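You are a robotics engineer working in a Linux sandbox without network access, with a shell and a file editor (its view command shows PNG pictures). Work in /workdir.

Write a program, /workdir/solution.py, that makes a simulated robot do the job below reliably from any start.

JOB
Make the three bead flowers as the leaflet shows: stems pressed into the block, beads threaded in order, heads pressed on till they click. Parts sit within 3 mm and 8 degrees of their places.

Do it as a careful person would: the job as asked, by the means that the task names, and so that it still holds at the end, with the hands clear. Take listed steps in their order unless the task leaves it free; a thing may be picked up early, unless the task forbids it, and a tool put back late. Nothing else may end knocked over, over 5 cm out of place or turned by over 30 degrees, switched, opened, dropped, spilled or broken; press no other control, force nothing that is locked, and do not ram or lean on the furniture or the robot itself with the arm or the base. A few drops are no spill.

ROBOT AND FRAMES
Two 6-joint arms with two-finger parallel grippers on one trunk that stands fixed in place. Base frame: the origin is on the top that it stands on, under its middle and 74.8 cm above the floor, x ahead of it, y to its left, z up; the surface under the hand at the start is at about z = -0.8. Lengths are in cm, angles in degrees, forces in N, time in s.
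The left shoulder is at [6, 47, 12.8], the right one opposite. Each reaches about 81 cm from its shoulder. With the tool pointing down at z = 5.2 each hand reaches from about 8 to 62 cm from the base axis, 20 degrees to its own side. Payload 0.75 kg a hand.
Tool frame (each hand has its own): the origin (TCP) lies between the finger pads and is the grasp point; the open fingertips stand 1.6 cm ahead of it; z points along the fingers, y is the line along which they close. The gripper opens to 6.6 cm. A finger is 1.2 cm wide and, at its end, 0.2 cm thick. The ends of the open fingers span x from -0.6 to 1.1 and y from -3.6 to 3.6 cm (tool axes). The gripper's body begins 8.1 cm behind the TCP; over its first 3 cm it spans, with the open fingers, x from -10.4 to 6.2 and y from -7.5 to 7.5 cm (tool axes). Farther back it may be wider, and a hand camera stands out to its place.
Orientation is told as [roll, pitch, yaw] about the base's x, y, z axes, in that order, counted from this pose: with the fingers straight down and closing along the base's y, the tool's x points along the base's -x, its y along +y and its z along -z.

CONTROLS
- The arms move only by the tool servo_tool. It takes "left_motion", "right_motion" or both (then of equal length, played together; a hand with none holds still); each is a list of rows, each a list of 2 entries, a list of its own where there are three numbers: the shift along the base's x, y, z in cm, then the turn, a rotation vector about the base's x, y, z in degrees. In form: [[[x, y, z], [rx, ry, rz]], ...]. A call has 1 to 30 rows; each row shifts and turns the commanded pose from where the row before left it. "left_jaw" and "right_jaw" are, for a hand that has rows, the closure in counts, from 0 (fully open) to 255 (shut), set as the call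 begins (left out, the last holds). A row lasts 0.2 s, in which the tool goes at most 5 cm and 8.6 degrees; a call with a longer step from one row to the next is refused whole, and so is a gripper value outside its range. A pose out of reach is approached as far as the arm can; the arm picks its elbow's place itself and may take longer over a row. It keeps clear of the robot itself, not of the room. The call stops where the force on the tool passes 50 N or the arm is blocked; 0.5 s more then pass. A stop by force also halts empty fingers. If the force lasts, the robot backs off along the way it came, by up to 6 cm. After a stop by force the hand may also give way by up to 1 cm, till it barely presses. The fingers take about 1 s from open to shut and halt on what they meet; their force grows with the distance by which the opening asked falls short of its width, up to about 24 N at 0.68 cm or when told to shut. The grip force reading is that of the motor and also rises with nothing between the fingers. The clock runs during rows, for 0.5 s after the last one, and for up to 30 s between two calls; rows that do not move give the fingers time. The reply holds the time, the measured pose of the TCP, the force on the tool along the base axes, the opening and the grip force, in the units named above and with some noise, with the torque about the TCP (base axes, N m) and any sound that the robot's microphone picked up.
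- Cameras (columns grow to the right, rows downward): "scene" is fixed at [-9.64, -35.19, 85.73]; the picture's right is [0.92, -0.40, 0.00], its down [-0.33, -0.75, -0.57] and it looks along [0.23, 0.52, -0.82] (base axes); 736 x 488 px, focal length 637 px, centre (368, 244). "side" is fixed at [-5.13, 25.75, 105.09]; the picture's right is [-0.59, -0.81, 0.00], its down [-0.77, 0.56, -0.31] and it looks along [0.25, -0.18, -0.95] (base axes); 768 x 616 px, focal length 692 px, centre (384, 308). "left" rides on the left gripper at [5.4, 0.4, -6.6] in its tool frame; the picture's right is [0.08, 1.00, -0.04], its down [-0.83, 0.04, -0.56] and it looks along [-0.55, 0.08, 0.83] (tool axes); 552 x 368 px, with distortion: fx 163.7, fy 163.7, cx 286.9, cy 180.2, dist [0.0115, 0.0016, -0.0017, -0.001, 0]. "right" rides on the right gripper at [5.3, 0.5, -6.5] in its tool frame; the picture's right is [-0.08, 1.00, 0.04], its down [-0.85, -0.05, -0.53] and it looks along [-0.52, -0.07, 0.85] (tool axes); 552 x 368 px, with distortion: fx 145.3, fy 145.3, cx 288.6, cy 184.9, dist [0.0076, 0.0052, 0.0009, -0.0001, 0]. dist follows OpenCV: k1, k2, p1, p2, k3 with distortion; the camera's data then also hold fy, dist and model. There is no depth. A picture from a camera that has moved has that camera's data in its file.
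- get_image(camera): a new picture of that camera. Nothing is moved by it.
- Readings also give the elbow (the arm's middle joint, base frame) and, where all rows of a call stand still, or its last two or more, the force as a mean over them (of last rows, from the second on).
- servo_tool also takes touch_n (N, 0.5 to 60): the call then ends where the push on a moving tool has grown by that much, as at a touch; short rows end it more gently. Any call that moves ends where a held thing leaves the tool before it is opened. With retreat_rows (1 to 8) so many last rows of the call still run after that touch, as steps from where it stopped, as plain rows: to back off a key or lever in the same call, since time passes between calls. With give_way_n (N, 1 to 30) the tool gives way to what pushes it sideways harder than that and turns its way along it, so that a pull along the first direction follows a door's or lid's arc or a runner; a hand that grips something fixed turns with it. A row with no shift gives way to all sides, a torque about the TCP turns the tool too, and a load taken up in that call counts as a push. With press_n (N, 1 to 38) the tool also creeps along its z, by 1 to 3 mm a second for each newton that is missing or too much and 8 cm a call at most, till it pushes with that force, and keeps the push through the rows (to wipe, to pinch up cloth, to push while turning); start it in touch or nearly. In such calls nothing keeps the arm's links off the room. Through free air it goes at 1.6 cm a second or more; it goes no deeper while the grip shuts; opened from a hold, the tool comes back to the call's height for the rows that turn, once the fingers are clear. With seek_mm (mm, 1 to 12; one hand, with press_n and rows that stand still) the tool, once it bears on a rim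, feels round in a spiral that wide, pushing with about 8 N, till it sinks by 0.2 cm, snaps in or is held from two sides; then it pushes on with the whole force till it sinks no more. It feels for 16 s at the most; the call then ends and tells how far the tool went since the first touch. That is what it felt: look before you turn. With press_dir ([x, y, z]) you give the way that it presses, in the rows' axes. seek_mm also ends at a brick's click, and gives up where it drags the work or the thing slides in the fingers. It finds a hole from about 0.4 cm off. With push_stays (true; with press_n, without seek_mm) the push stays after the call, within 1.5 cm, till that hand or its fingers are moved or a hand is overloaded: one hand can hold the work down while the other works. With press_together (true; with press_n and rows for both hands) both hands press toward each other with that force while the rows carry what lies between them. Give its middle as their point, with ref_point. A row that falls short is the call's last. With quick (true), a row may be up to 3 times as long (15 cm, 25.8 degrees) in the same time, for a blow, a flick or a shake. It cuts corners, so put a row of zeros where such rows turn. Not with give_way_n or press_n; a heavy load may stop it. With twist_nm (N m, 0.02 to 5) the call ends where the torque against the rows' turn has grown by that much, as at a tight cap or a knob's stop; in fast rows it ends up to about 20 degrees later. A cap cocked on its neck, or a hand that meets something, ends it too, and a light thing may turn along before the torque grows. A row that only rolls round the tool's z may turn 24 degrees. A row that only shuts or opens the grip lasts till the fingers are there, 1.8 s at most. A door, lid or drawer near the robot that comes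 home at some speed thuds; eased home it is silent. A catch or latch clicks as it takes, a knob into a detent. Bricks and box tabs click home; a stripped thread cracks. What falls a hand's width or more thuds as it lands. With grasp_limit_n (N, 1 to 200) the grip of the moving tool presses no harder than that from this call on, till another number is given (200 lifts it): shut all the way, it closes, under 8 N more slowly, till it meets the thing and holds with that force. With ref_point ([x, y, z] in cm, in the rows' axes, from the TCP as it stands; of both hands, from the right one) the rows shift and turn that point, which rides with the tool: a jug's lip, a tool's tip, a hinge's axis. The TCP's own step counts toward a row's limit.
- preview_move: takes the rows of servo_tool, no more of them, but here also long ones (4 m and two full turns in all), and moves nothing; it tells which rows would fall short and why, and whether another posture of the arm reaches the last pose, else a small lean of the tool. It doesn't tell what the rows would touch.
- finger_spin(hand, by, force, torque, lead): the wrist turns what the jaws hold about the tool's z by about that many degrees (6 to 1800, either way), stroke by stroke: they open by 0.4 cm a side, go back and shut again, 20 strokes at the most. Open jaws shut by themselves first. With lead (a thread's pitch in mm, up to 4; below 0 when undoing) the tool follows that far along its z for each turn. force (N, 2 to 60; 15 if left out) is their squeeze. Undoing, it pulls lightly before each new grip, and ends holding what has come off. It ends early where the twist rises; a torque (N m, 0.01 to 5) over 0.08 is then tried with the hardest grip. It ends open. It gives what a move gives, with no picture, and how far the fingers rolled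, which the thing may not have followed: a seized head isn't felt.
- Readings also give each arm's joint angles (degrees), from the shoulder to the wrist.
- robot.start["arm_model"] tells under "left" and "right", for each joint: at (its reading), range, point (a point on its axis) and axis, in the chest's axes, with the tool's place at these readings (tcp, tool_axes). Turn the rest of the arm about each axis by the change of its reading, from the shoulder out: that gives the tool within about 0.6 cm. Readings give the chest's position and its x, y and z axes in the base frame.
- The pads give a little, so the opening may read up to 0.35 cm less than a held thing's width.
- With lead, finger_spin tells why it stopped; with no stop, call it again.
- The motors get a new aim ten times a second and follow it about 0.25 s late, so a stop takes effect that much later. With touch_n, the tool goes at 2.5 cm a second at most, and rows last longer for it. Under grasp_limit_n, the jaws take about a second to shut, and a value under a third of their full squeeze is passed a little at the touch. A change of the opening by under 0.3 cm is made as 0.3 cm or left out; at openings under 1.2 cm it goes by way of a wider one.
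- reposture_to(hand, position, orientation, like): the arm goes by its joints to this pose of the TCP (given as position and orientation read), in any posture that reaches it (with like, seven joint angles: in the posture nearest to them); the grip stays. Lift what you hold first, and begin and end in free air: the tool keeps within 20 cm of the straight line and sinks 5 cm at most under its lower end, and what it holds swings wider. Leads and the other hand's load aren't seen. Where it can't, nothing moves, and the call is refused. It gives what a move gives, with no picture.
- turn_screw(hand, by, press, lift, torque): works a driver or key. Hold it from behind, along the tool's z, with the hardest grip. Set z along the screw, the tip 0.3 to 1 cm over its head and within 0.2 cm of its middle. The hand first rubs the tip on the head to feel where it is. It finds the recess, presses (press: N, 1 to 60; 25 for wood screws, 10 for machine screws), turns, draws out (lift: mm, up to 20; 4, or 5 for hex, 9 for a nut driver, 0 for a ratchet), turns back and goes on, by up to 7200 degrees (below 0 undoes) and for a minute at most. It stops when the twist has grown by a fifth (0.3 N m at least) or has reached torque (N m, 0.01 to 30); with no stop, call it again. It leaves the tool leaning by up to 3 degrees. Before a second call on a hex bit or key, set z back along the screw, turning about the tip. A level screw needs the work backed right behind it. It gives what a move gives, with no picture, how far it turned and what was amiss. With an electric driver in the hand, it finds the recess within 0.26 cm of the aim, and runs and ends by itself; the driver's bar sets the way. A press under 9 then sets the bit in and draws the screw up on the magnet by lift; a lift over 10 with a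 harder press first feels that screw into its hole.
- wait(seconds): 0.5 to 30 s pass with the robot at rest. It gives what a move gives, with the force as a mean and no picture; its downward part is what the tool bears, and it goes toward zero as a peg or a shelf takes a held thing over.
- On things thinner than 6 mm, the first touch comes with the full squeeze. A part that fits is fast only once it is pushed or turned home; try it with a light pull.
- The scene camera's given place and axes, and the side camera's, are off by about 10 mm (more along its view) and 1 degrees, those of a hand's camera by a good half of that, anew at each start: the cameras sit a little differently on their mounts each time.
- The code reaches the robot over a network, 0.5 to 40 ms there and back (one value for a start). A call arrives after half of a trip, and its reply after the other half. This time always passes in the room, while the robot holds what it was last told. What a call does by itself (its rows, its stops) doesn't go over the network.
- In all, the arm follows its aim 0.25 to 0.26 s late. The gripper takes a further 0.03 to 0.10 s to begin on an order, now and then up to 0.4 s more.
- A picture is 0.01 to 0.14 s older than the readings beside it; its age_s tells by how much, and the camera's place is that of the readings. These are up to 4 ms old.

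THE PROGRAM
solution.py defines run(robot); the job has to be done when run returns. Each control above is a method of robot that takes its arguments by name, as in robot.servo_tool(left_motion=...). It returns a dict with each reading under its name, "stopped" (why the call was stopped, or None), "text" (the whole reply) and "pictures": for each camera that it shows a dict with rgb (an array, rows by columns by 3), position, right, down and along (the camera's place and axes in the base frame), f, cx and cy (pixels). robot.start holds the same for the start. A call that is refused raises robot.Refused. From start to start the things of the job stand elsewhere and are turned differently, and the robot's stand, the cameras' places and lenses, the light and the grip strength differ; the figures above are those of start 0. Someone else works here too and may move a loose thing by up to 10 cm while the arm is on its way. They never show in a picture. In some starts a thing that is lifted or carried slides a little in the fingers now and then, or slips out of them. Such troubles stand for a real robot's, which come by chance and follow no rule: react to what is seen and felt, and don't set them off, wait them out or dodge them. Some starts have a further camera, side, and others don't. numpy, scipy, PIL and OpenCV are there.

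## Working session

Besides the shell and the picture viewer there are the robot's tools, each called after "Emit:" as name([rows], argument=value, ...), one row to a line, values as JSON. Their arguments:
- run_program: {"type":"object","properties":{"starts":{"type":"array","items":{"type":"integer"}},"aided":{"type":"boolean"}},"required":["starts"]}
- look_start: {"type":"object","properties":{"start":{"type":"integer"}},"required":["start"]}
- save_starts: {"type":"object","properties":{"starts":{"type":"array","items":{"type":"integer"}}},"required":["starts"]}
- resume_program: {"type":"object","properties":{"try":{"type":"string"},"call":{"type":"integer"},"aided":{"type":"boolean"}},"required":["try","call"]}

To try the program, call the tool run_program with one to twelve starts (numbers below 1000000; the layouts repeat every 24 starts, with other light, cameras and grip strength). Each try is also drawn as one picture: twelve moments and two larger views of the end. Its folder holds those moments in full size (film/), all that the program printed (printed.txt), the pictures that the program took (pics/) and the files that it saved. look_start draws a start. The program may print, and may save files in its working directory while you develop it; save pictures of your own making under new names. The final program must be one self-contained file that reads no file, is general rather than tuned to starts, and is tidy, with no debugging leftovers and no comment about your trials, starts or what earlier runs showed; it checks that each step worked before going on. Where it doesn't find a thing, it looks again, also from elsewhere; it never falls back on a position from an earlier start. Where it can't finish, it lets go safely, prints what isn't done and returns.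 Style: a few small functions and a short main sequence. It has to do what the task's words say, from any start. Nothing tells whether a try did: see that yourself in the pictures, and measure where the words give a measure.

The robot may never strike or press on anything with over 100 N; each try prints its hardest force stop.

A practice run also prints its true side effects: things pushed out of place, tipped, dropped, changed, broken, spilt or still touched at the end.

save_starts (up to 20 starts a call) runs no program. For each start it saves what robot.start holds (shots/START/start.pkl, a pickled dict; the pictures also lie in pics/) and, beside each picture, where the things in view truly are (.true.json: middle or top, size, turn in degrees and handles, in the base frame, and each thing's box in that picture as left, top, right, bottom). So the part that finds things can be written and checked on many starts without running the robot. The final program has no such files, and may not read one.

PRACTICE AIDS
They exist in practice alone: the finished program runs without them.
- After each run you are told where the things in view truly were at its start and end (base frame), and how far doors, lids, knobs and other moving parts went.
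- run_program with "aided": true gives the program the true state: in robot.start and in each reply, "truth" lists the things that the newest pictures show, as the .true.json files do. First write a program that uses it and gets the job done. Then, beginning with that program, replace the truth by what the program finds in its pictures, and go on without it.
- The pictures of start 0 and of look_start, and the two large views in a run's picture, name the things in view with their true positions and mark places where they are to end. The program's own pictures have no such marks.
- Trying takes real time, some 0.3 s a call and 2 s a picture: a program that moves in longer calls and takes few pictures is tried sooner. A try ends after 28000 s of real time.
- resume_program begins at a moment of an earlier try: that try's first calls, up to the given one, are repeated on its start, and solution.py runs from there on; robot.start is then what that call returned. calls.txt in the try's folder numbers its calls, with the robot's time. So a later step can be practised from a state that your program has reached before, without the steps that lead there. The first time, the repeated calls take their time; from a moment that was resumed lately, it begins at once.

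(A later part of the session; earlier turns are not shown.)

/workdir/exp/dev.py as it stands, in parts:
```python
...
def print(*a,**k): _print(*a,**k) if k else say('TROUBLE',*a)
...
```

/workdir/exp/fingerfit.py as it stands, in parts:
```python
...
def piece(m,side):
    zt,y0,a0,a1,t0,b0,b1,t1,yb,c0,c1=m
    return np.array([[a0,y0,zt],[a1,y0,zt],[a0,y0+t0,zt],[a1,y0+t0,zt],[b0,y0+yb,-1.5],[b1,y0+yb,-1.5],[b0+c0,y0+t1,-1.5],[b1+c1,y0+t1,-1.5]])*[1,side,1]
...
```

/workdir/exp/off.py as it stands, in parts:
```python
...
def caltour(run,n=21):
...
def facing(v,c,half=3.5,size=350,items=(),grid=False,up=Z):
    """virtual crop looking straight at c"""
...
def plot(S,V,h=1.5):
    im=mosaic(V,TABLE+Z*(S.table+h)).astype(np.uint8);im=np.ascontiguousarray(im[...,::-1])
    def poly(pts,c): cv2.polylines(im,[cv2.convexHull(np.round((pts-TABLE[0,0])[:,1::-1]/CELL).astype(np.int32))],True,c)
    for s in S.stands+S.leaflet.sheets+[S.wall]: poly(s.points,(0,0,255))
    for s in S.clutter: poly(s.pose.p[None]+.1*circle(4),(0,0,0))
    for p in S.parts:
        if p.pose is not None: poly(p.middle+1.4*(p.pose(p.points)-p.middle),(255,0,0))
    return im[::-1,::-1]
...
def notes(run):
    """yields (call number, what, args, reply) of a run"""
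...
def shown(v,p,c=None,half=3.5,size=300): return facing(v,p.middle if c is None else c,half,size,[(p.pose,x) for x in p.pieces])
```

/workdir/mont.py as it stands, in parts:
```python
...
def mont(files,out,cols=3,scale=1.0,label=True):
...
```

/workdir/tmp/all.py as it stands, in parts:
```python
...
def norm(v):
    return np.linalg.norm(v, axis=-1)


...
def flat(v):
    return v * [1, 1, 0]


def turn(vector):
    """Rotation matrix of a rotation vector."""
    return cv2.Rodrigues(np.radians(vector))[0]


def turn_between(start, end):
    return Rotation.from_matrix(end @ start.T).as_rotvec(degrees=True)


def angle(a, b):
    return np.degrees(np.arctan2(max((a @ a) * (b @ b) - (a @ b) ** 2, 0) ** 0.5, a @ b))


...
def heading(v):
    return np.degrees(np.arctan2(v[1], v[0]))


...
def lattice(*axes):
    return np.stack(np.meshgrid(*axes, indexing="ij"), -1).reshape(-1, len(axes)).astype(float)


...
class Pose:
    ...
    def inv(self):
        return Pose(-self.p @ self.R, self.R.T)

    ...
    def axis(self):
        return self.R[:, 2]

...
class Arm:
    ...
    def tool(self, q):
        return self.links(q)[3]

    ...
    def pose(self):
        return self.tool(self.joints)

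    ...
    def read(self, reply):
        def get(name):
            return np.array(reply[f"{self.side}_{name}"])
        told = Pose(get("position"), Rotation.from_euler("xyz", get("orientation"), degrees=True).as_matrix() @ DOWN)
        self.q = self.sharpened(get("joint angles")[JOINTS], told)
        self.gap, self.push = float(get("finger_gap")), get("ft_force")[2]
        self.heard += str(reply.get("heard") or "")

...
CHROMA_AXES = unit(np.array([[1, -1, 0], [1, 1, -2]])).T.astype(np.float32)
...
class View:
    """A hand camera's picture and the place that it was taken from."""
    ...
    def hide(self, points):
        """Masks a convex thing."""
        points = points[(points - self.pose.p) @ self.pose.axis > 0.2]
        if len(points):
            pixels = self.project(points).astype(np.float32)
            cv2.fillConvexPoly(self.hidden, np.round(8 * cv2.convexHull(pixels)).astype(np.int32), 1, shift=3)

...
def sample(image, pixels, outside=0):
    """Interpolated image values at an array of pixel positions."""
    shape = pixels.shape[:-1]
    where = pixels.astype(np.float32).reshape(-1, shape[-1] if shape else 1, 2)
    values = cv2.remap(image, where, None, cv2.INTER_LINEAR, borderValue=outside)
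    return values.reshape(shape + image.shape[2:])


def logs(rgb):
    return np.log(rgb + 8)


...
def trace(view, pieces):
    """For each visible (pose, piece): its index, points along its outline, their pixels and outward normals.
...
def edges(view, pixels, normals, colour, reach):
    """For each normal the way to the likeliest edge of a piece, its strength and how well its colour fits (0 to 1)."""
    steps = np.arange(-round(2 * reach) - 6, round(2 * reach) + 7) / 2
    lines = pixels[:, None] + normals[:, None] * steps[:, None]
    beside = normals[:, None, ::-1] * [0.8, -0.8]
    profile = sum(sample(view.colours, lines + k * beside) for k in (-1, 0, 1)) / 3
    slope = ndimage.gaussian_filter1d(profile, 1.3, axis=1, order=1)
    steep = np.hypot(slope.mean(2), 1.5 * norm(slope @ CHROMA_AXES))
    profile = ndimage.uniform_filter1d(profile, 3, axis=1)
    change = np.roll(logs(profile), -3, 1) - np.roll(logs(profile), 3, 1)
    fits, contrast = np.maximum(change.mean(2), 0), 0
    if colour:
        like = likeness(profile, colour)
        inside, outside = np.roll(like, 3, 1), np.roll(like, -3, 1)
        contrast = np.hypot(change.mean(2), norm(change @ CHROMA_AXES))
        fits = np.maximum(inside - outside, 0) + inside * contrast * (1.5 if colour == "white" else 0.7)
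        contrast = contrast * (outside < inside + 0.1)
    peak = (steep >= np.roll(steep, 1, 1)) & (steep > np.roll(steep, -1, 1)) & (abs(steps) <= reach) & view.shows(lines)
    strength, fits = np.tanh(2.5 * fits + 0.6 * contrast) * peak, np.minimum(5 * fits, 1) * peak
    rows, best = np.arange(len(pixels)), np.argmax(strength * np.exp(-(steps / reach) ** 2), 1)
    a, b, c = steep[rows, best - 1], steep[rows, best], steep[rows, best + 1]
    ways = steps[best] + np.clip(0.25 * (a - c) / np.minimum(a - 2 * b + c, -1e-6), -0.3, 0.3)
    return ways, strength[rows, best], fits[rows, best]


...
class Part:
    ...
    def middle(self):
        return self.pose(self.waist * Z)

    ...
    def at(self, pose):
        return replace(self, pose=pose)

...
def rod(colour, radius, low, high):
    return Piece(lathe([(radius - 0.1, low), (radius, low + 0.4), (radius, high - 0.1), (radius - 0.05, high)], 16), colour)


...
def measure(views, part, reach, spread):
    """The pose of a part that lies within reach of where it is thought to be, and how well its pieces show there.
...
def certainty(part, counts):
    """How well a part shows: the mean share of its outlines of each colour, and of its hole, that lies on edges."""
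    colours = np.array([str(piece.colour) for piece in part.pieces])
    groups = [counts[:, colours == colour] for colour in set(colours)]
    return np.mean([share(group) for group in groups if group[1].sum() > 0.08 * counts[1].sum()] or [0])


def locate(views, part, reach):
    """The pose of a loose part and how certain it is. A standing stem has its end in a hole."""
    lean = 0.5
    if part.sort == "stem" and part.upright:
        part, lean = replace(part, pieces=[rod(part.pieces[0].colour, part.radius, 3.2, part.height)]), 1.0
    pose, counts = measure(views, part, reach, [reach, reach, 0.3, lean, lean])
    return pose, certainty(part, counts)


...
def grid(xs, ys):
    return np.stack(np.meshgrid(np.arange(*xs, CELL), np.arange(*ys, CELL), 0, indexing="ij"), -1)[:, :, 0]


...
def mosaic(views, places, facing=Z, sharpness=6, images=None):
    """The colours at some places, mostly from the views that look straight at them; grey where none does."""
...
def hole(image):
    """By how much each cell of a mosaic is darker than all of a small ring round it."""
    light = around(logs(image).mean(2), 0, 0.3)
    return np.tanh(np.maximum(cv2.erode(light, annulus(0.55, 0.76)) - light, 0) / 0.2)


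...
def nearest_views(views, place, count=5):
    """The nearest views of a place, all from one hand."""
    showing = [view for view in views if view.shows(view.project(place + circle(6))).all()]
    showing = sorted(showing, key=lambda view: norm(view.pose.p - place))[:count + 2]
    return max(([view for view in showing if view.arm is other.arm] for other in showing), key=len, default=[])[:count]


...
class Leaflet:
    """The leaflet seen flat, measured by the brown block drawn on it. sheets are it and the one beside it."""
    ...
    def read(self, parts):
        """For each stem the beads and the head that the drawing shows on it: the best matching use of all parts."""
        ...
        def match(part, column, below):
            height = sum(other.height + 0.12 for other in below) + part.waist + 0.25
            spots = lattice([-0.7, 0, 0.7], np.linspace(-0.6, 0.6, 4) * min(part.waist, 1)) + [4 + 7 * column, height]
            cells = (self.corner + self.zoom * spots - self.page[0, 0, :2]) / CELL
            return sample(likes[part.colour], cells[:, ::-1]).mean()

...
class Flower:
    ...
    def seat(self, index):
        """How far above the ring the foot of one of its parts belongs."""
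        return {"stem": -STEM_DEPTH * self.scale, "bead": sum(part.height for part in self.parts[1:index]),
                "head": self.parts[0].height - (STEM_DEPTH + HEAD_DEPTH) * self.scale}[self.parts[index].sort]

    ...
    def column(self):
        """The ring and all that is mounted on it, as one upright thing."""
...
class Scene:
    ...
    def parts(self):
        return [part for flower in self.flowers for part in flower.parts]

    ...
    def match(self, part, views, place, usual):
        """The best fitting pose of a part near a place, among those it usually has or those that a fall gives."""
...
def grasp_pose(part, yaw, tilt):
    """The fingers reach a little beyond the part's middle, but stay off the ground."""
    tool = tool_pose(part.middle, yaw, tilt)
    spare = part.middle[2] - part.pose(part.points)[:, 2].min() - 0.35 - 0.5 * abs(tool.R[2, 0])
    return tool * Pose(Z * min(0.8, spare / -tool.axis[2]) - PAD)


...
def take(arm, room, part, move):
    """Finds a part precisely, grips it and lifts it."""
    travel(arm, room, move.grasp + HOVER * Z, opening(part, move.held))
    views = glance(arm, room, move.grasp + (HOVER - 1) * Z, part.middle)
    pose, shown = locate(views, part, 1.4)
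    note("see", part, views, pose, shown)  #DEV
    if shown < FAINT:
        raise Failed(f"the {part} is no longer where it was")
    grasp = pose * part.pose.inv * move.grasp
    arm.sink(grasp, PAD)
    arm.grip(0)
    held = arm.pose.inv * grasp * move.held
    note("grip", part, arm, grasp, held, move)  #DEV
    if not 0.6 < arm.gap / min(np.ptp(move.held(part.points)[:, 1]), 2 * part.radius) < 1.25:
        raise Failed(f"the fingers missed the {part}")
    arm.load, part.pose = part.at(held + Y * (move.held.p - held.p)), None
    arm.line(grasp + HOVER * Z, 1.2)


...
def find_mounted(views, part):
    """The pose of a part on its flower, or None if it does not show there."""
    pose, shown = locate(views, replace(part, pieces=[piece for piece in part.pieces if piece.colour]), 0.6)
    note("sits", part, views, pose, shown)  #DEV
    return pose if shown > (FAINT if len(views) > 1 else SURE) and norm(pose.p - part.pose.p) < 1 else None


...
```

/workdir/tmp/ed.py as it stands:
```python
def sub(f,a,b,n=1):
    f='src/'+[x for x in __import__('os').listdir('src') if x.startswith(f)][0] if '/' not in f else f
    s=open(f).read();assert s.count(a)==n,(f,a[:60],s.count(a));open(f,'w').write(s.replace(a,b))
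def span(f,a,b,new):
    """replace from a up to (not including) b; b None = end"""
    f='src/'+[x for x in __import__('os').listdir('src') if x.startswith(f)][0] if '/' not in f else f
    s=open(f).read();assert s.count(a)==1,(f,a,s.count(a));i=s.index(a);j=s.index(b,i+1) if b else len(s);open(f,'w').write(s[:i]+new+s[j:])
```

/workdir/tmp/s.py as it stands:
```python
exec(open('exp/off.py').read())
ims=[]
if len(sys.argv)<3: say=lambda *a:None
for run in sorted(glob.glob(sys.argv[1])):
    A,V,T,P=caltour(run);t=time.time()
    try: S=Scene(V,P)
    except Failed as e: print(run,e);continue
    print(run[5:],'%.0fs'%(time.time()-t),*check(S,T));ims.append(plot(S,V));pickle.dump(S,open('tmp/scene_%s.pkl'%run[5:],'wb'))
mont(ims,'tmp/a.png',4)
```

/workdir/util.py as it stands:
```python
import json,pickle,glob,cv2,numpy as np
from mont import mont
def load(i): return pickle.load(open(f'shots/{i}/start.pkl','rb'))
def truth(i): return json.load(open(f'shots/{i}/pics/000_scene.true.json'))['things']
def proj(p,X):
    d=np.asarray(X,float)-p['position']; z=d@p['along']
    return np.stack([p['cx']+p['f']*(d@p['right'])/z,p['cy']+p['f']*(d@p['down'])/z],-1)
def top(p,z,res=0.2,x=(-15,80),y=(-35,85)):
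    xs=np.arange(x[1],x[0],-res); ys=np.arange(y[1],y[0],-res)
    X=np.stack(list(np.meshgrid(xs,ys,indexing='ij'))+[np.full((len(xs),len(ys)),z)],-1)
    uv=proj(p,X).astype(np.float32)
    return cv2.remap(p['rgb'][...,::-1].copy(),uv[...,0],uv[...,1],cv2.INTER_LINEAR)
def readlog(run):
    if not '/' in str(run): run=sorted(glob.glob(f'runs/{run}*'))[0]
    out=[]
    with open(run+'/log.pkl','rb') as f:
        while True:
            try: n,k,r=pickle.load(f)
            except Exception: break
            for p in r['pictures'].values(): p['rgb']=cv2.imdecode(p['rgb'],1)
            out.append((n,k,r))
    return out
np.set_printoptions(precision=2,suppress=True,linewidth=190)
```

View /workdir/tmp/a.png

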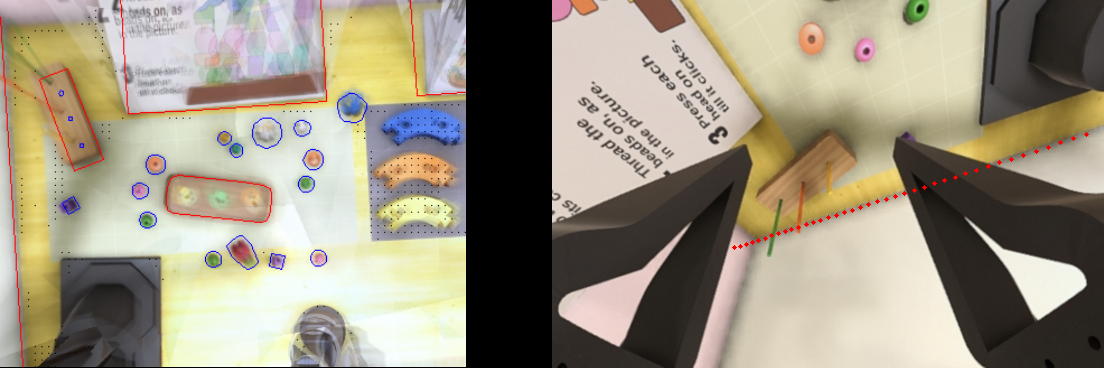

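```bash
cd /workdir && export OMP_NUM_THREADS=1 OPENBLAS_NUM_THREADS=1 && cat > tmp/a.py <<'EOF'
exec(open('exp/off.py').read())
say=lambda *a:None
for n,w,get,L in notes('029_start84'):
    B=get()[0];S=B.scene;a=B.arms[0];break
F=lambda S:Pose(flat(S.pose.p),turn(Z*(heading(S.pose.R[:,0])+90)))
for i in (159,208,255):
    a.read(L[i][2]);print(F(S.leaflet).inv(a.pose(lattice([-11],[-2.3,2.3],[-9,-14])))[:,0].max())
ims=[]
for run in sorted(glob.glob('runs/022*')+glob.glob('runs/029*')):
    A,V,T,P=caltour(run);l=Leaflet(V,P);z=T[0]['foot_top_z'][0]
    g=grid((0,30),(10,55));im=mosaic(V[:4],F(l)(g+Z*z),sharpness=12).astype(np.uint8)[...,::-1].copy();im[64,::4]=(255,0,0)
    ims.append(np.ascontiguousarray(im[::-1,::-1]));print(round(l.zoom*22,1),round(90-angle(l.pose.axis,Z),1),end=' | ')
mont(ims,'tmp/a.png',6)
EOF
python tmp/a.py
```

```text
21.110362761293686
21.19203498667966
21.08548963074412
29.8 29.7 | 30.5 29.5 | 27.0 30.3 | 30.2 29.9 | 27.8 30.0 | 28.5 30.4 | 29.0 28.9 | 27.2 30.2 | 27.0 30.4 | 26.5 29.8 | 30.0 30.4 | 26.5 30.2 | 29.8 31.8 | 28.5 29.8 | 26.5 29.7 | 27.2 28.9 | 26.8 30.5 | 28.8 31.0 | 
```

View /workdir/tmp/a.png

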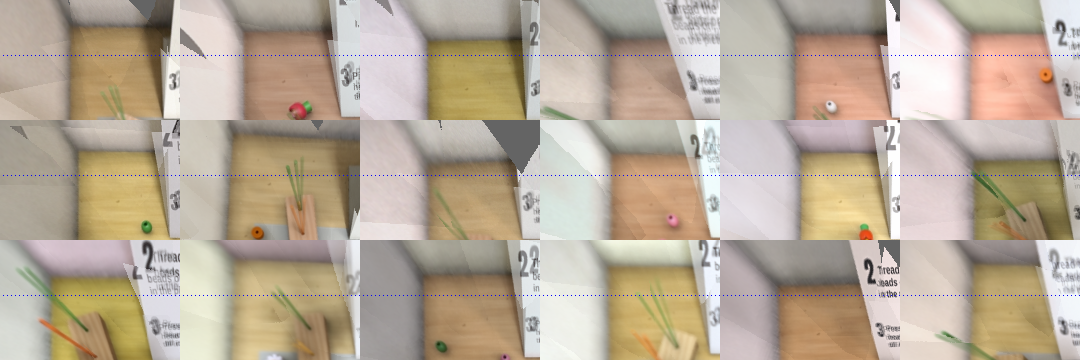

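```bash
cd /workdir && export OMP_NUM_THREADS=1 OPENBLAS_NUM_THREADS=1 && cat > tmp/v.py <<'EOF'
"""v.py RUN n:what[:half] ... : overlay crops of notes"""
exec(open('exp/off.py').read())
ims=[];want=[a.split(':') for a in sys.argv[2:]]
for n,w,get,L in notes(sys.argv[1]):
    for x in want:
        if int(x[0])==n and x[1]==w:
            a=get();h=float(x[2]) if len(x)>2 else 3.5;c=None
            if w in('see','sits'): p,V=a[0].at(a[2]),a[1]
            if w=='hold': p,V=a[0].load.at(a[2]),a[1];[setattr(v,'pose',a[0].pose*a[0].mount) for v in V]
            if w=='column': p,V=a[1].at(a[3]),a[2];c=p.pose(Z*p.waist/2)
            if w in('over','blocked'):
                f,arm,V=a[0],a[1],a[-1];p=arm.load.at(arm.pose*arm.load.pose);col=f.column().at(f.foot)
                ims.append(facing(V[0],p.pose.p,h,240,[(col.pose,q) for q in col.pieces[-1:]]+[(p.pose,q) for q in p.pieces]));continue
            ims+=[shown(v,p,c,h,240) for v in (V[-1:] if len(x)>3 else V)]
mont(ims,'tmp/a.png',6)
EOF
python tmp/v.py 029_start84 505:sits 512:sits 846:hold 847:hold 846:column 847:column 852:over 853:over 863:sits; awk -F'[][ ]' '$2>=826 && $2<=870' runs/029_start84/out.txt | cut -c1-150 | sed 's/err.*//';  awk -F'[][ ]' '$2>=603 && $2<=626' runs/029_start84/out.txt | tail -6| cut -c1-150 | sed 's/err.*//'
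```

```text
[826 961s]    sits 1 moved [ 0.04 -0.06  0.04] lean 0.22 cert 0.57 
[826 961s] MOVE green bead left mount 1.66 [16.14 23.88  0.74] 0 -> [31.25 22.58 12.31] 0
[834 968s]    see 3 moved [ 0.04  0.05 -0.09] lean 0.12 cert 0.83 
[840 974s]    grip miss [-0.03 -0.06 -0.08] gap 1.92 2.55 push 5.70 
[848 981s]    hold 3 mid [-0.13  0.08 -0.09] turn [-0.  -0.1  0. ] cert 0.12 
[848 981s]    column [-0.   -0.02 -0.04] lean [0.1 0.1] share 0.54 [0.9 0.  0.  0.8 0.3 0.5] 
[854 985s]    OVER (0, 0) col [-0.03  0.  ] miss [ 0.01 -0.05  0.37] true None
[859 990s]       probe -0.16/1 -0.43/0 -0.69/1 -0.82/3 -0.97/5
[860 990s]    in [ 0.19 -0.09  0.16] push 2.80 gap 1.87 
[863 993s]    sits 1 moved [ 0.06 -0.22  0.02] lean 0.15 cert 0.00 
[863 993s] MOVE green bead left shift 3.76 PRESS -> [31.21 22.57 14.9 ] 0
[870 999s]    column [-0.02  0.01  0.1 ] lean [0.1 0.1] share 0.38 [0.9 0.  0.  0.8 0.2 0.  0.5] 
[870 999s] TROUBLE Trouble with the green bead: the block is no longer where it was
[603 694s] MOVE teal bead left mount 7.06 [29.13 15.49  4.06] -20 -> [33.17 29.57  8.61] -20
[612 714s]    see 3 moved [-0.05  0.12 -0.04] lean 0.03 cert 0.37 
[618 720s]    grip miss [ 0.07 -0.44  0.21] gap 1.82 2.08 push 8.20 
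[626 728s]    hold 3 mid [-0.    0.03  0.01] turn [-0.1  0.1 -0. ] cert 0.13 
[626 728s]    column [ 0.77 -0.    0.05] lean [-0.  0.] share 0.13 [0.1 0.2 0.1] 
[626 728s] TROUBLE Trouble with the teal bead: the block is no longer where it was
```

View /workdir/tmp/a.png

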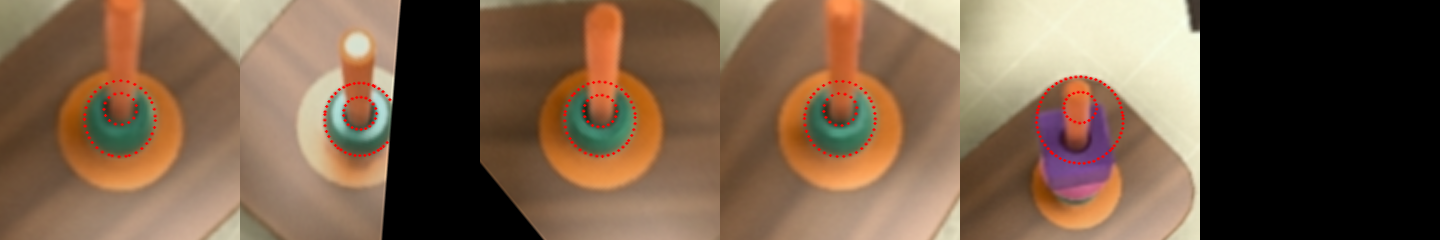

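```bash
cd /workdir && export OMP_NUM_THREADS=1 OPENBLAS_NUM_THREADS=1 && awk -F'[][ ]' '$2>=651 && $2<=787' runs/029_start85/out.txt | cut -c1-130 | sed 's/err.*//;s/true None//' | grep -v column | head -16; awk -F'[][ ]' '$2>=775 && $2<=787' runs/029_start85/out.txt | cut -c1-130 | sed 's/err.*//;s/true None//' | head -4; python tmp/v.py 029_start84 834:see:3:1 848:hold:3:1 854:over; cp tmp/a.png tmp/b.png; python tmp/v.py 029_start87 181:see:3:1 195:hold:7:1 201:over:2; cp tmp/a.png tmp/c.png; n=$(grep -n OVER runs/029_start85/out.txt | tail -7 | sed 's/.*:\[\([0-9]*\) .*/\1:over:2.5/' | sed -n '1p;2p;3p;7p'); h=$(awk -F'[][ ]' '$2>=651 && /hold/{print $2;exit}' runs/029_start85/out.txt); s=$(awk -F'[][ ]' '$2>=651 && / see /{print $2;exit}' runs/029_start85/out.txt); python tmp/v.py 029_start85 $s:see:2.5:1 $h:hold:2.5:1 $n; python -c "
import cv2,numpy as np
r=lambda n:cv2.imread('tmp/%s.png'%n)
cv2.imwrite('tmp/a.png',np.vstack([np.hstack([r('b')[:,:720],r('c')[:,:720]]),r('a')]))"
```

```text
[651 639s]    sits 1 moved [-0.05 -0.07  0.06] lean 0.23 cert 0.77 
[651 639s] MOVE white bead left mount 1.70 [20.72  4.45  0.76] 0 -> [21.45 23.47 12.98] 0
[658 645s]    see 3 moved [-0.03 -0.    0.14] lean 0.06 cert 0.53 
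[664 651s]    grip miss [-0.17 -0.15 -0.17] gap 1.84 2.37 push 1.90 
[672 658s]    hold 3 mid [-0.17 -0.05 -0.51] turn [-0.  -0.2  0. ] cert 0.47 
[678 663s]    OVER (0, 0) col [-0.01  0.  ] miss [-0.01  0.13  0.33] 
[681 666s]       probe -0.15/2 -0.37/-0 -0.43/6
[689 671s]    hold 3 mid [ 0.1   0.01 -0.13] turn [ 0.  -0.2 -0. ] cert 0.47 
[695 676s]    OVER (0.13, 0) col [-0.01  0.05] miss [-0.11 -0.19  0.35] 
[698 678s]       probe -0.07/1 -0.23/4 -0.39/8
[706 684s]    hold 3 mid [ 0.   -0.   -0.21] turn [ 0.1 -0.3 -0. ] cert 0.47 
[712 689s]    OVER (-0.13, 0) col [0.02 0.02] miss [ 0.06 -0.02  0.36] 
[715 691s]       probe -0.04/1 -0.24/4 -0.33/7
[723 697s]    hold 3 mid [ 0.05  0.   -0.12] turn [ 0.  -0.3 -0. ] cert 0.47 
[729 702s]    OVER (0, 0.13) col [-0.02  0.01] miss [-0.09 -0.01  0.31] 
[732 705s]       probe -0.10/0 -0.26/4 -0.34/7
[778 739s]    OVER (-0.27, 0) col [-0.04  0.03] miss [-0.07 -0.04  0.16] 
[783 743s]       probe -0.08/0 -0.24/2 -0.37/6 -0.77/4 -1.14/4
[784 744s]    in [-0.22  0.22  0.11] push 3.00 gap 1.56 
[785 746s]    !! ['heard: thud']
```

View /workdir/tmp/a.png

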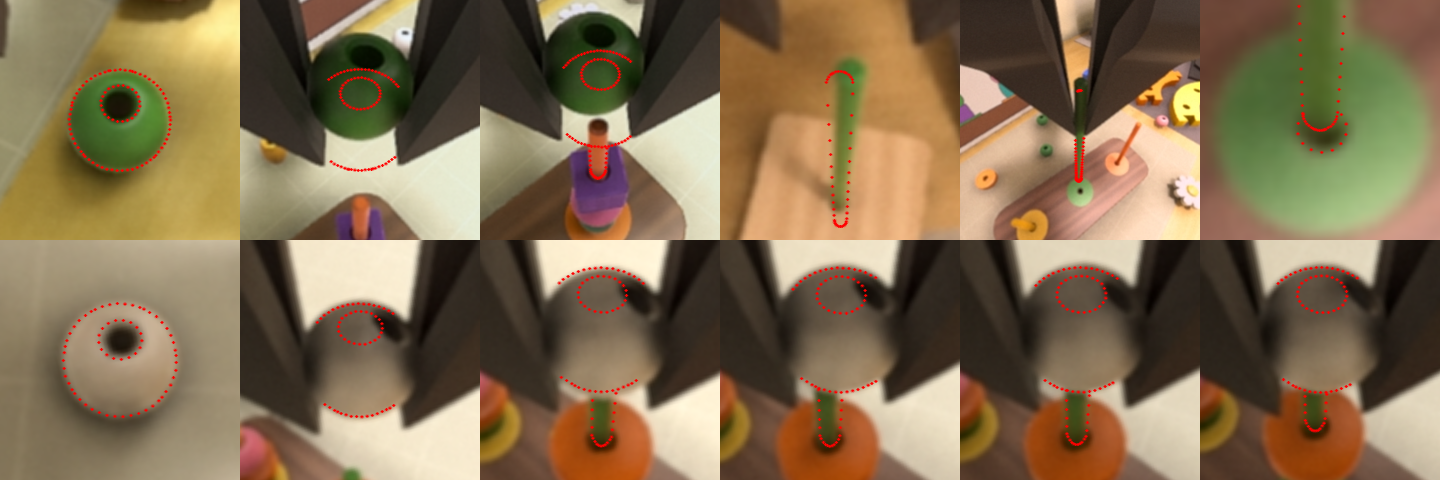

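```bash
cd /workdir && export OMP_NUM_THREADS=1 OPENBLAS_NUM_THREADS=1 && cat > tmp/a.py <<'EOF'
import glob,re,numpy as np
R=[]
for f in sorted(glob.glob('runs/02[89]*/out.txt')):
    t=open(f).read()
    for m in t.split('MOVE')[1:]:
        if re.match(r' (green|pink|white) bead',m) and 'hold' in m and 'grip miss' in m:
            v=lambda p:np.array(re.search(p+r' \[(.*?)\]',m).group(1).split(),float)
            g=re.search(r'gap (\S+) (\S+)',m);R.append((float(g[2])-float(g[1]),*v('grip miss'),*v('mid'),v('turn')[0],int(f[14:16])))
R=np.array(sorted(R));np.set_printoptions(precision=2,suppress=True);print(len(R),np.histogram(R[:,0],[-1,.1,.2,.3,.4,1])[0]);print(R[:15].mean(0),R[:15].std(0));print(R[-12:])
EOF
python tmp/a.py; python tmp/s.py 'runs/029*' | sed 's/array//g' | cut -c1-420
```

```text
41 [ 5 20 10  2  4]
[ 0.11 -0.04 -0.02 -0.08 -0.02 -0.01  0.02 -0.67 84.67] [0.02 0.06 0.07 0.07 0.04 0.03 0.04 0.56 5.07]
[[ 0.25  0.01 -0.03 -0.03 -0.07 -0.05  0.02 -0.3  85.  ]
 [ 0.25  0.06  0.11 -0.13 -0.02  0.02 -0.05  0.1  75.  ]
 [ 0.27 -0.18  0.19 -0.1  -0.03 -0.    0.   -0.3  86.  ]
 [ 0.27 -0.04 -0.07 -0.05 -0.03 -0.02  0.03 -0.3  89.  ]
 [ 0.28 -0.02  0.1  -0.21 -0.08  0.   -0.   -1.9  88.  ]
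 [ 0.29 -0.06  0.11 -0.2  -0.1  -0.01 -0.01 -0.1  89.  ]
 [ 0.31 -0.01 -0.01 -0.12 -0.08  0.02 -0.07  0.4  75.  ]
 [ 0.32 -0.19  0.33 -0.13  0.06  0.01 -0.1  -0.   81.  ]
 [ 0.52 -0.03  0.1  -0.14  0.18  0.07 -0.39 -0.3  84.  ]
 [ 0.53 -0.17 -0.15 -0.17 -0.17 -0.05 -0.51 -0.   85.  ]
 [ 0.57 -0.06  0.56 -0.13 -0.18  0.06 -0.53  0.1  84.  ]
 [ 0.63 -0.03 -0.06 -0.08 -0.13  0.08 -0.09 -0.   84.  ]]
029_start84 11s shift [ 0.15 -0.12 -0.45] table -0.38 scale 1.002 [('blue head', ([ 0.14,  0.54, -0.02]))] missing []
runs/029_start85 not all stems were found
029_start86 11s shift [0.24 0.24 0.17] table 0.14 scale 1.000 [] missing []
029_start87 17s shift [-0.2  -0.31  0.68] table 0.55 scale 1.005 [('orange bead', ([ 16.18, -14.14,   0.1 ])), ('green stem', ([-0.1 , -0.01, -0.69]))] missing ['orange bead']
029_start88 10s shift [ 0.18  0.23 -0.13] table -0.13 scale 1.001 [('yellow stem', ([ 0.16, -0.91, -0.01]))] missing []
029_start89 11s shift [-0.59  0.11 -0.2 ] table -0.26 scale 1.000 [('yellow stem', ([-0.31, -0.73,  0.  ]))] missing []
```

```bash
cd /workdir && export OMP_NUM_THREADS=1 OPENBLAS_NUM_THREADS=1 && grep '^\[46' runs/029_start87/out.txt | cut -c1-170 | head -9; grep -m3 stem runs/029_start85/out.txt | cut -c1-170; cat > tmp/a.py <<'EOF'
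exec(open('exp/off.py').read())
say=lambda *a:None
A,V,T,P=caltour('runs/029_start87');S=pickle.load(open('tmp/scene_029_start87.pkl','rb'));print(A[0].balance,A[0].offsets)
ims=[cv2.resize(plot(S,V,1.2),None,fx=1.12,fy=1.12),V[12].colours.astype(np.uint8)[...,::-1]]
A,V,T,P=caltour('runs/029_start85');ims.append(V[1].colours.astype(np.uint8)[...,::-1])
cv2.imwrite('tmp/a.png',np.hstack([i[:367] for i in ims]))
EOF
python tmp/a.py
```

```text
[46 52s]    green stem [[54.58, 40.27, 0.88, 0.45], [34.4, -5.93, 0.22, 0.25], [26.95, 7.28, 0.3, 0.22], [25.4, 7.99, 0.15, 0.2]]
[46 52s]    yellow stem [[44.1, 46.42, 0.82, 0.7], [43.8, 33.8, 0.27, 0.35], [22.3, -18.59, 0.25, 0.32], [19.89, -19.14, 0.15, 0.32]]
[46 52s]    blue head [[35.2, 31.18, 0.93, 0.5]]
[46 52s]    red head [[48.66, 34.41, 0.28, 0.27], [48.61, 35.01, 0.7, 0.17], [31.43, 18.84, 0.02, 0.13]]
[46 52s]    white head [[13.08, -1.41, 0.75, 0.28], [16.13, -14.27, 0.1, 0.22], [10.84, -24.55, 0.12, 0.21], [13.18, -15.37, 0.14, 0.2], [24.31, -16.14, 0.14, 0.19]]
[46 52s]    orange bead [[41.18, 12.95, 0.89, 0.63], [24.17, -23.37, 0.11, 0.39], [25.29, -17.58, 0.14, 0.37], [45.96, 37.12, 0.07, 0.31], [23.72, -21.98, 0.22, 0.31]]
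[46 52s]    orange bead [[24.17, -23.37, 0.11, 0.39], [25.29, -17.58, 0.14, 0.37], [45.96, 37.12, 0.07, 0.31], [23.72, -21.98, 0.22, 0.31], [23.19, -20.24, 0.19, 0.29]]
[46 52s]    purple bead [[35.9, 55.19, 0.7, 1.01], [34.94, 23.61, 0.84, 0.92]]
[46 52s]    green bead [[41.4, -0.87, 0.79, 1.03], [36.07, 3.99, 0.87, 1.02], [34.38, -5.9, 0.8, 1.01]]
[46 55s]    green stem [[21.26, 10.04, 0.1, 0.32], [44.57, -29.73, 0.2, 0.24], [20.78, 21.98, 0.14, 0.24], [34.12, 6.59, 0.15, 0.22], [20.83, 40.94, 0.15, 0.17]]
[46 55s]    orange stem [[34.34, 47.07, 0.84, 0.51], [41.76, 15.79, 0.07, 0.4], [52.32, -31.43, 0.17, 0.31], [50.56, -21.9, 0.18, 0.28], [44.74, 11.82, 0.16, 0.26]]
[46 55s]    yellow stem [[39.91, 48.8, 0.87, 0.48], [45.11, 50.22, 0.59, 0.27], [26.51, -15.21, 0.1, 0.25], [27.03, -18.95, 0.19, 0.25], [14.94, 24.37, 0.18, 0.25]]
[1.   1.21 1.4 ] [-0.74 -0.81 -0.77  3.05  2.08 -3.72]
```

View /workdir/tmp/a.png

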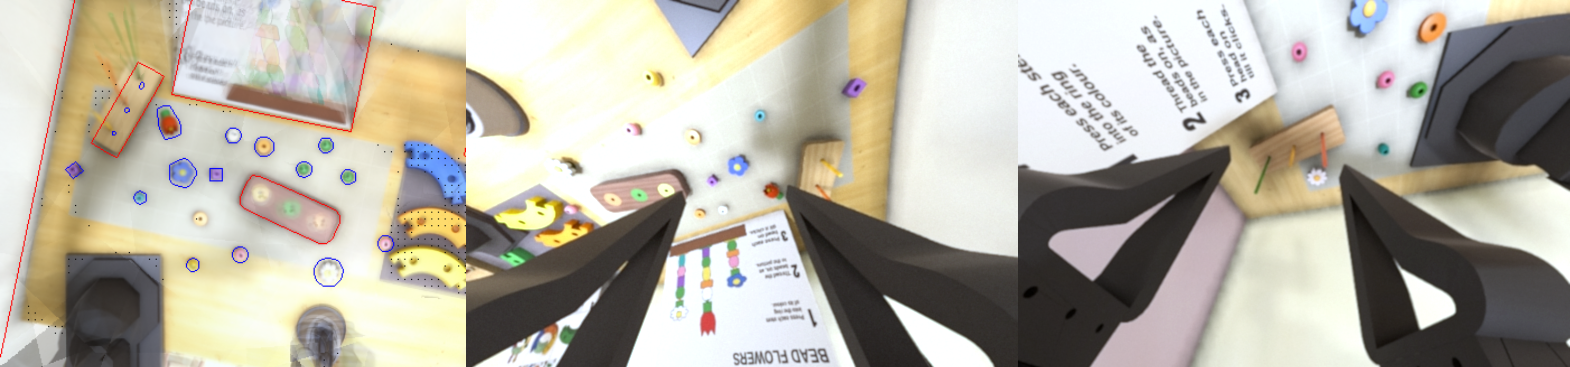

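```bash
cd /workdir && export OMP_NUM_THREADS=1 OPENBLAS_NUM_THREADS=1 && du -sh runs | cut -f1; df -h . | tail -1; cat > tmp/a.py <<'EOF'
exec(open('exp/off.py').read())
ims=[]
for n,w,get,L in notes('029_start87'):
    if w=='see' and n<200:
        p,V,pose,c=get()
        for dz in (-1,0,1):
            q,c=locate(V,p.at(p.pose+dz*Z),1.4);print(p,dz,q(Z*p.height).round(2),turn_between(np.eye(3),q.R).round(1)[:2],round(c,2))
        if n==181: ims+=[shown(v,p.at(pose),pose(Z*12.5),3,240) for v in V]+[shown(v,p.at(q),pose(Z*12.5),3,240) for v in V]
mont(ims,'tmp/a.png',6)
for n,w,get,L in notes('029_start84'):
    if w in('see','sits') and 470<n<513:
        p,V,pose,c=get();v=V[-1];_,_,px,nr=next(trace(v,[(pose,p.pieces[0])]))
        print(w,[(round(heading(c)),norm(c).round(2).item()) for c in [np.median(logs(sample(v.colours,px+k*nr))@CHROMA_AXES,0).astype(float) for k in(-5,-3,-1.5,1.5,3)]])
EOF
python tmp/a.py
```

```text
2.2G
/dev/vda        252G  4.0G   78G   5% /
yellow stem -1 [44.16 46.46  8.55] [ 0.2 -0.2] 0.76
yellow stem 0 [44.15 46.42  9.89] [ 0.2 -0.5] 0.74
yellow stem 1 [44.13 46.48 10.41] [-0.3 -0.5] 0.61
orange stem -1 [49.29 43.43 12.27] [-0.4 -0.4] 0.79
orange stem 0 [49.22 43.39 13.51] [-0.  -1.1] 0.81
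orange stem 1 [49.21 43.39 13.59] [ 0.  -1.2] 0.82
green stem -1 [54.45 40.28 12.86] [0.9 0.4] 0.6
green stem 0 [54.54 40.4  13.81] [0.  1.2] 0.53
green stem 1 [54.24 40.27 14.77] [0.9 0.4] 0.64
see [(-158, 0.64), (-160, 0.51), (-165, 0.35), (117, 0.09), (103, 0.09)]
sits [(-168, 0.47), (-171, 0.4), (153, 0.21), (67, 0.74), (67, 0.87)]
sits [(-162, 0.41), (-168, 0.38), (146, 0.18), (67, 0.75), (67, 0.87)]
```

View /workdir/tmp/a.png

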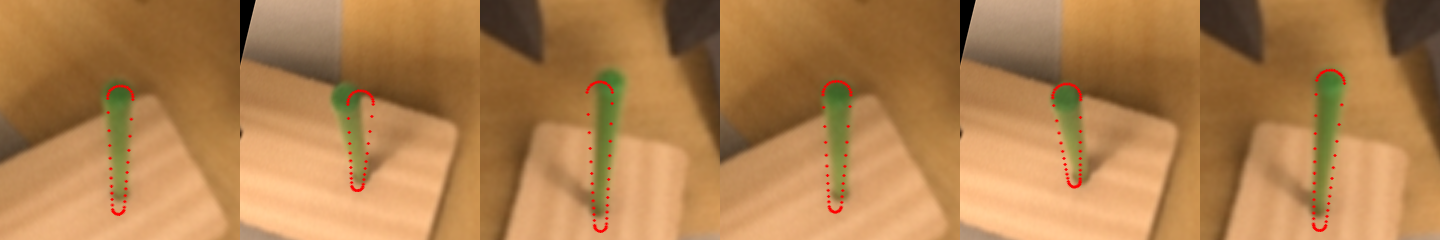

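```bash
cd /workdir && export OMP_NUM_THREADS=1 OPENBLAS_NUM_THREADS=1 && cat > tmp/a.py <<'EOF'
exec(open('tmp/ed.py').read())
sub('b_','inside, outside = np.roll(like, 3, 1), np.roll(like, -3, 1)','inside, outside = np.maximum(np.roll(like, 3, 1), np.roll(like, 6, 1)), np.roll(like, -3, 1)')
span('d_','def locate(',None,'''def locate(views, part, reach, rise=0.3):
    """The pose of a part that may be off by reach and rise, and how certain it is. A standing stem has its end in a hole."""
    lean = 0.5
    if part.sort == "stem" and part.upright:
        part, lean = replace(part, pieces=[rod(part.pieces[0].colour, part.radius, 4.2, part.height)]), 1.5
    pose, counts = measure(views, part, reach, [reach, reach, rise, lean, lean])
    return pose, certainty(part, counts)
''')
sub('h_','locate(views, part, 1.4)','locate(views, part, 1.4, 1.2)')
sub('h_','if piece.colour]), 0.6)','if piece.colour]), 0.6, 0.4)')
sub('g_','min(0.8, spare / -tool.axis[2])','min(0.45 if part.sort == "bead" else 0.75, spare / -tool.axis[2])')
EOF
python tmp/a.py; cat > tmp/h.py <<'EOF'
"""close-up regression"""
exec(open('exp/off.py').read())
from multiprocessing import Pool
import collections
note=lambda *a:None
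def one(run):
    out=[];rng=np.random.default_rng(0);arm=None
    for n,w,get,L in notes(run):
        tag=run[-2:]+':%d'%n
        if w=='scene' and n>400 and run[-2:] in('84','85','87') and run[5:8]=='029': break
        if w=='see':
            p,V,pose,c=get();q,c=locate(V,p,1.4,1.2);out.append(('see',c,tag,str(p)))
            q2,c2=locate(V,p.at(q+rng.choice([-.6,.6],3)*[1,1,1.5]),1.4,1.2);out.append(('-conv',-norm(q2(Z*p.waist)-q(Z*p.waist)),tag,str(p)))
        if w=='sits':
            p,V,pose,c=get();out.append(('sits%d'%len(V),locate(V,replace(p,pieces=[x for x in p.pieces if x.colour]),.6,.4)[1],tag,str(p)))
        if w=='hold': arm=get()[0];nh=n
        if w=='column':
            f,p,V,pose,c=get()
            if arm and nh==n:
                for v in V: v.hide(v.tool(arm.load.pose(arm.load.points)))
                p=f.parts[f.done];p=replace(p,pose=pose*Pose(Z*f.seat(f.done)),pieces=[x for x in p.pieces if x.colour])
                out.append(('-not3',-locate(V,p,.6,.4)[1],tag,str(p)));out.append(('-not1',-max(locate([v],p,.6,.4)[1] for v in V[1:]),tag,str(p)))
    return out
R=collections.defaultdict(list)
with Pool(2) as P:
    for o in P.map(one,sorted(sum([glob.glob('runs/'+a+'*') for a in sys.argv[1:]],[])),1):
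        for k,*x in o: R[k].append(x)
for k,v in R.items():
    v.sort();print(k,len(v),'med %.2f'%v[len(v)//2][0],' '.join('%.2f(%s %s)'%(a,t,s[:3]+s.split()[1][0]) for a,t,s in v[:8]))
EOF
time python tmp/h.py 028 029
```

```text
see 125 med 0.76 0.01(86:319 pinb) 0.27(87:269 gres) 0.53(85:658 whib) 0.55(75:806 redh) 0.56(75:626 whib) 0.60(81:620 whib) 0.61(89:780 redh) 0.66(89:584 orab)
-conv 125 med -0.00 -1.44(89:160 gres) -1.38(86:193 gres) -1.15(87:269 gres) -1.07(86:319 pinb) -0.78(75:806 redh) -0.77(81:754 redh) -0.76(88:755 redh) -0.09(85:658 whib)
-not3 124 med -0.07 -0.42(89:121 oras) -0.36(88:69 yels) -0.35(89:267 orab) -0.34(81:270 orab) -0.32(85:310 orab) -0.30(81:179 gres) -0.30(75:125 oras) -0.29(81:68 yels)
-not1 124 med -0.07 -0.85(88:269 orab) -0.85(84:416 orab) -0.84(89:267 orab) -0.84(86:297 orab) -0.81(81:270 orab) -0.76(85:310 orab) -0.70(75:274 orab) -0.56(81:179 gres)
sits3 29 med 0.76 0.04(85:794 whib) 0.21(87:216 gres) 0.63(85:133 yels) 0.66(87:89 yels) 0.66(84:89 yels) 0.69(89:89 yels) 0.69(75:844 redh) 0.70(81:89 yels)
sits1 76 med 0.74 0.05(85:787 whib) 0.50(85:397 teab) 0.54(75:362 teab) 0.56(81:433 purb) 0.57(89:357 teab) 0.59(75:511 purb) 0.61(84:505 teab) 0.62(89:432 purb)
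real	0m18.075s
user	0m31.827s
sys	0m1.653s
```

```bash
cd /workdir && cat > tmp/pr.py <<'EOF'
import glob,re,sys,numpy as np,collections
R=collections.defaultdict(list)
for f in sorted(sum([glob.glob('runs/'+a+'*/out.txt') for a in sys.argv[1:]],[])):
    for m in open(f).read().split('MOVE')[1:]:
        if '   in [' in m and 'grip miss' in m:
            P=[[float(x) for x in w.split('/')] for w in re.findall(r'probe (.*)',m)[-1].split()];s=m.split()[1]
            R[s].append(max(p for d,p in P if s!='head' or d>-.8))
            g=re.findall(r'gap (\S+)',m);R['gap'].append(round(float(g[0])-float(g[1]),2))
            if s!='head': R['in'+s].append(round(float(re.search(r'in \[.*push (\S+)',m)[1])))
for k,v in R.items(): print(k,sorted(collections.Counter(v).items()))
EOF
python tmp/pr.py 028 029
```

```text
stem [(-1.0, 1), (0.0, 2), (1.0, 16), (2.0, 3), (4.0, 1), (5.0, 1)]
gap [(-0.02, 3), (0.0, 99), (0.01, 6), (0.02, 2), (0.03, 1), (0.05, 2), (0.09, 1), (0.1, 1), (0.12, 1), (0.28, 1), (0.29, 1)]
instem [(1, 1), (2, 11), (3, 4), (4, 5), (5, 1), (7, 1), (16, 1)]
bead [(0.0, 31), (1.0, 33), (2.0, 11), (3.0, 1), (4.0, 1), (5.0, 1), (6.0, 1)]
inbead [(1, 12), (2, 53), (3, 13), (8, 1)]
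head [(-1.0, 2), (-0.0, 6), (1.0, 6), (2.0, 1)]
```

```bash
cd /workdir && export OMP_NUM_THREADS=1 OPENBLAS_NUM_THREADS=1 && cat >> exp/off.py <<'EOF'
def tours(run,only=None):
    """yields (n, builder after the survey, views) of the later tours"""
    last=None
    for n,w,get,L in notes(run):
        if w=='scene' and last and (only is None or n in only):
            B=get()[0];A={a.side:a for a in B.arms};V=[]
            for i in range(last+1,n+1):
                nm,k,r=L[i]
                if nm=='get_image':
                    p=r['pictures'][k['camera']];V.append(View(dict(p,rgb=cv2.imdecode(p['rgb'],1)),A[k['camera']]))
                elif 'left_position' in r: [a.read(r) for a in A.values()]
            yield n,B,V
        last=n or 1
EOF
cat > tmp/a.py <<'EOF'
exec(open('exp/off.py').read())
ims=[]
for run,n,c,h in (('029_start85',840,[8.7,34.4,.1],4),('029_start87',312,[34.4,2.5,0],9),('029_start84',916,[37.6,4.2,-.1],4),('029_start84',916,[31.2,30.3,2],13)):
    for n,B,V in tours(run,[n]):
        print(B.scene.block.p,heading(B.scene.block.R[:,0]),[(p.middle.round(1),p.upright) for p in B.scene.loose if str(p)=='green bead' and p.pose])
        ims+=[facing(v,c,h,240) for v in nearest_views(V,np.array(c))[:3]]
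mont(ims,'tmp/a.png',6)
EOF
python tmp/a.py | tail -1
```

```text
[31.15 30.16  2.13] -111.88144310616985 [(array([24.7, 38.9, -0.1]), np.True_)]
```

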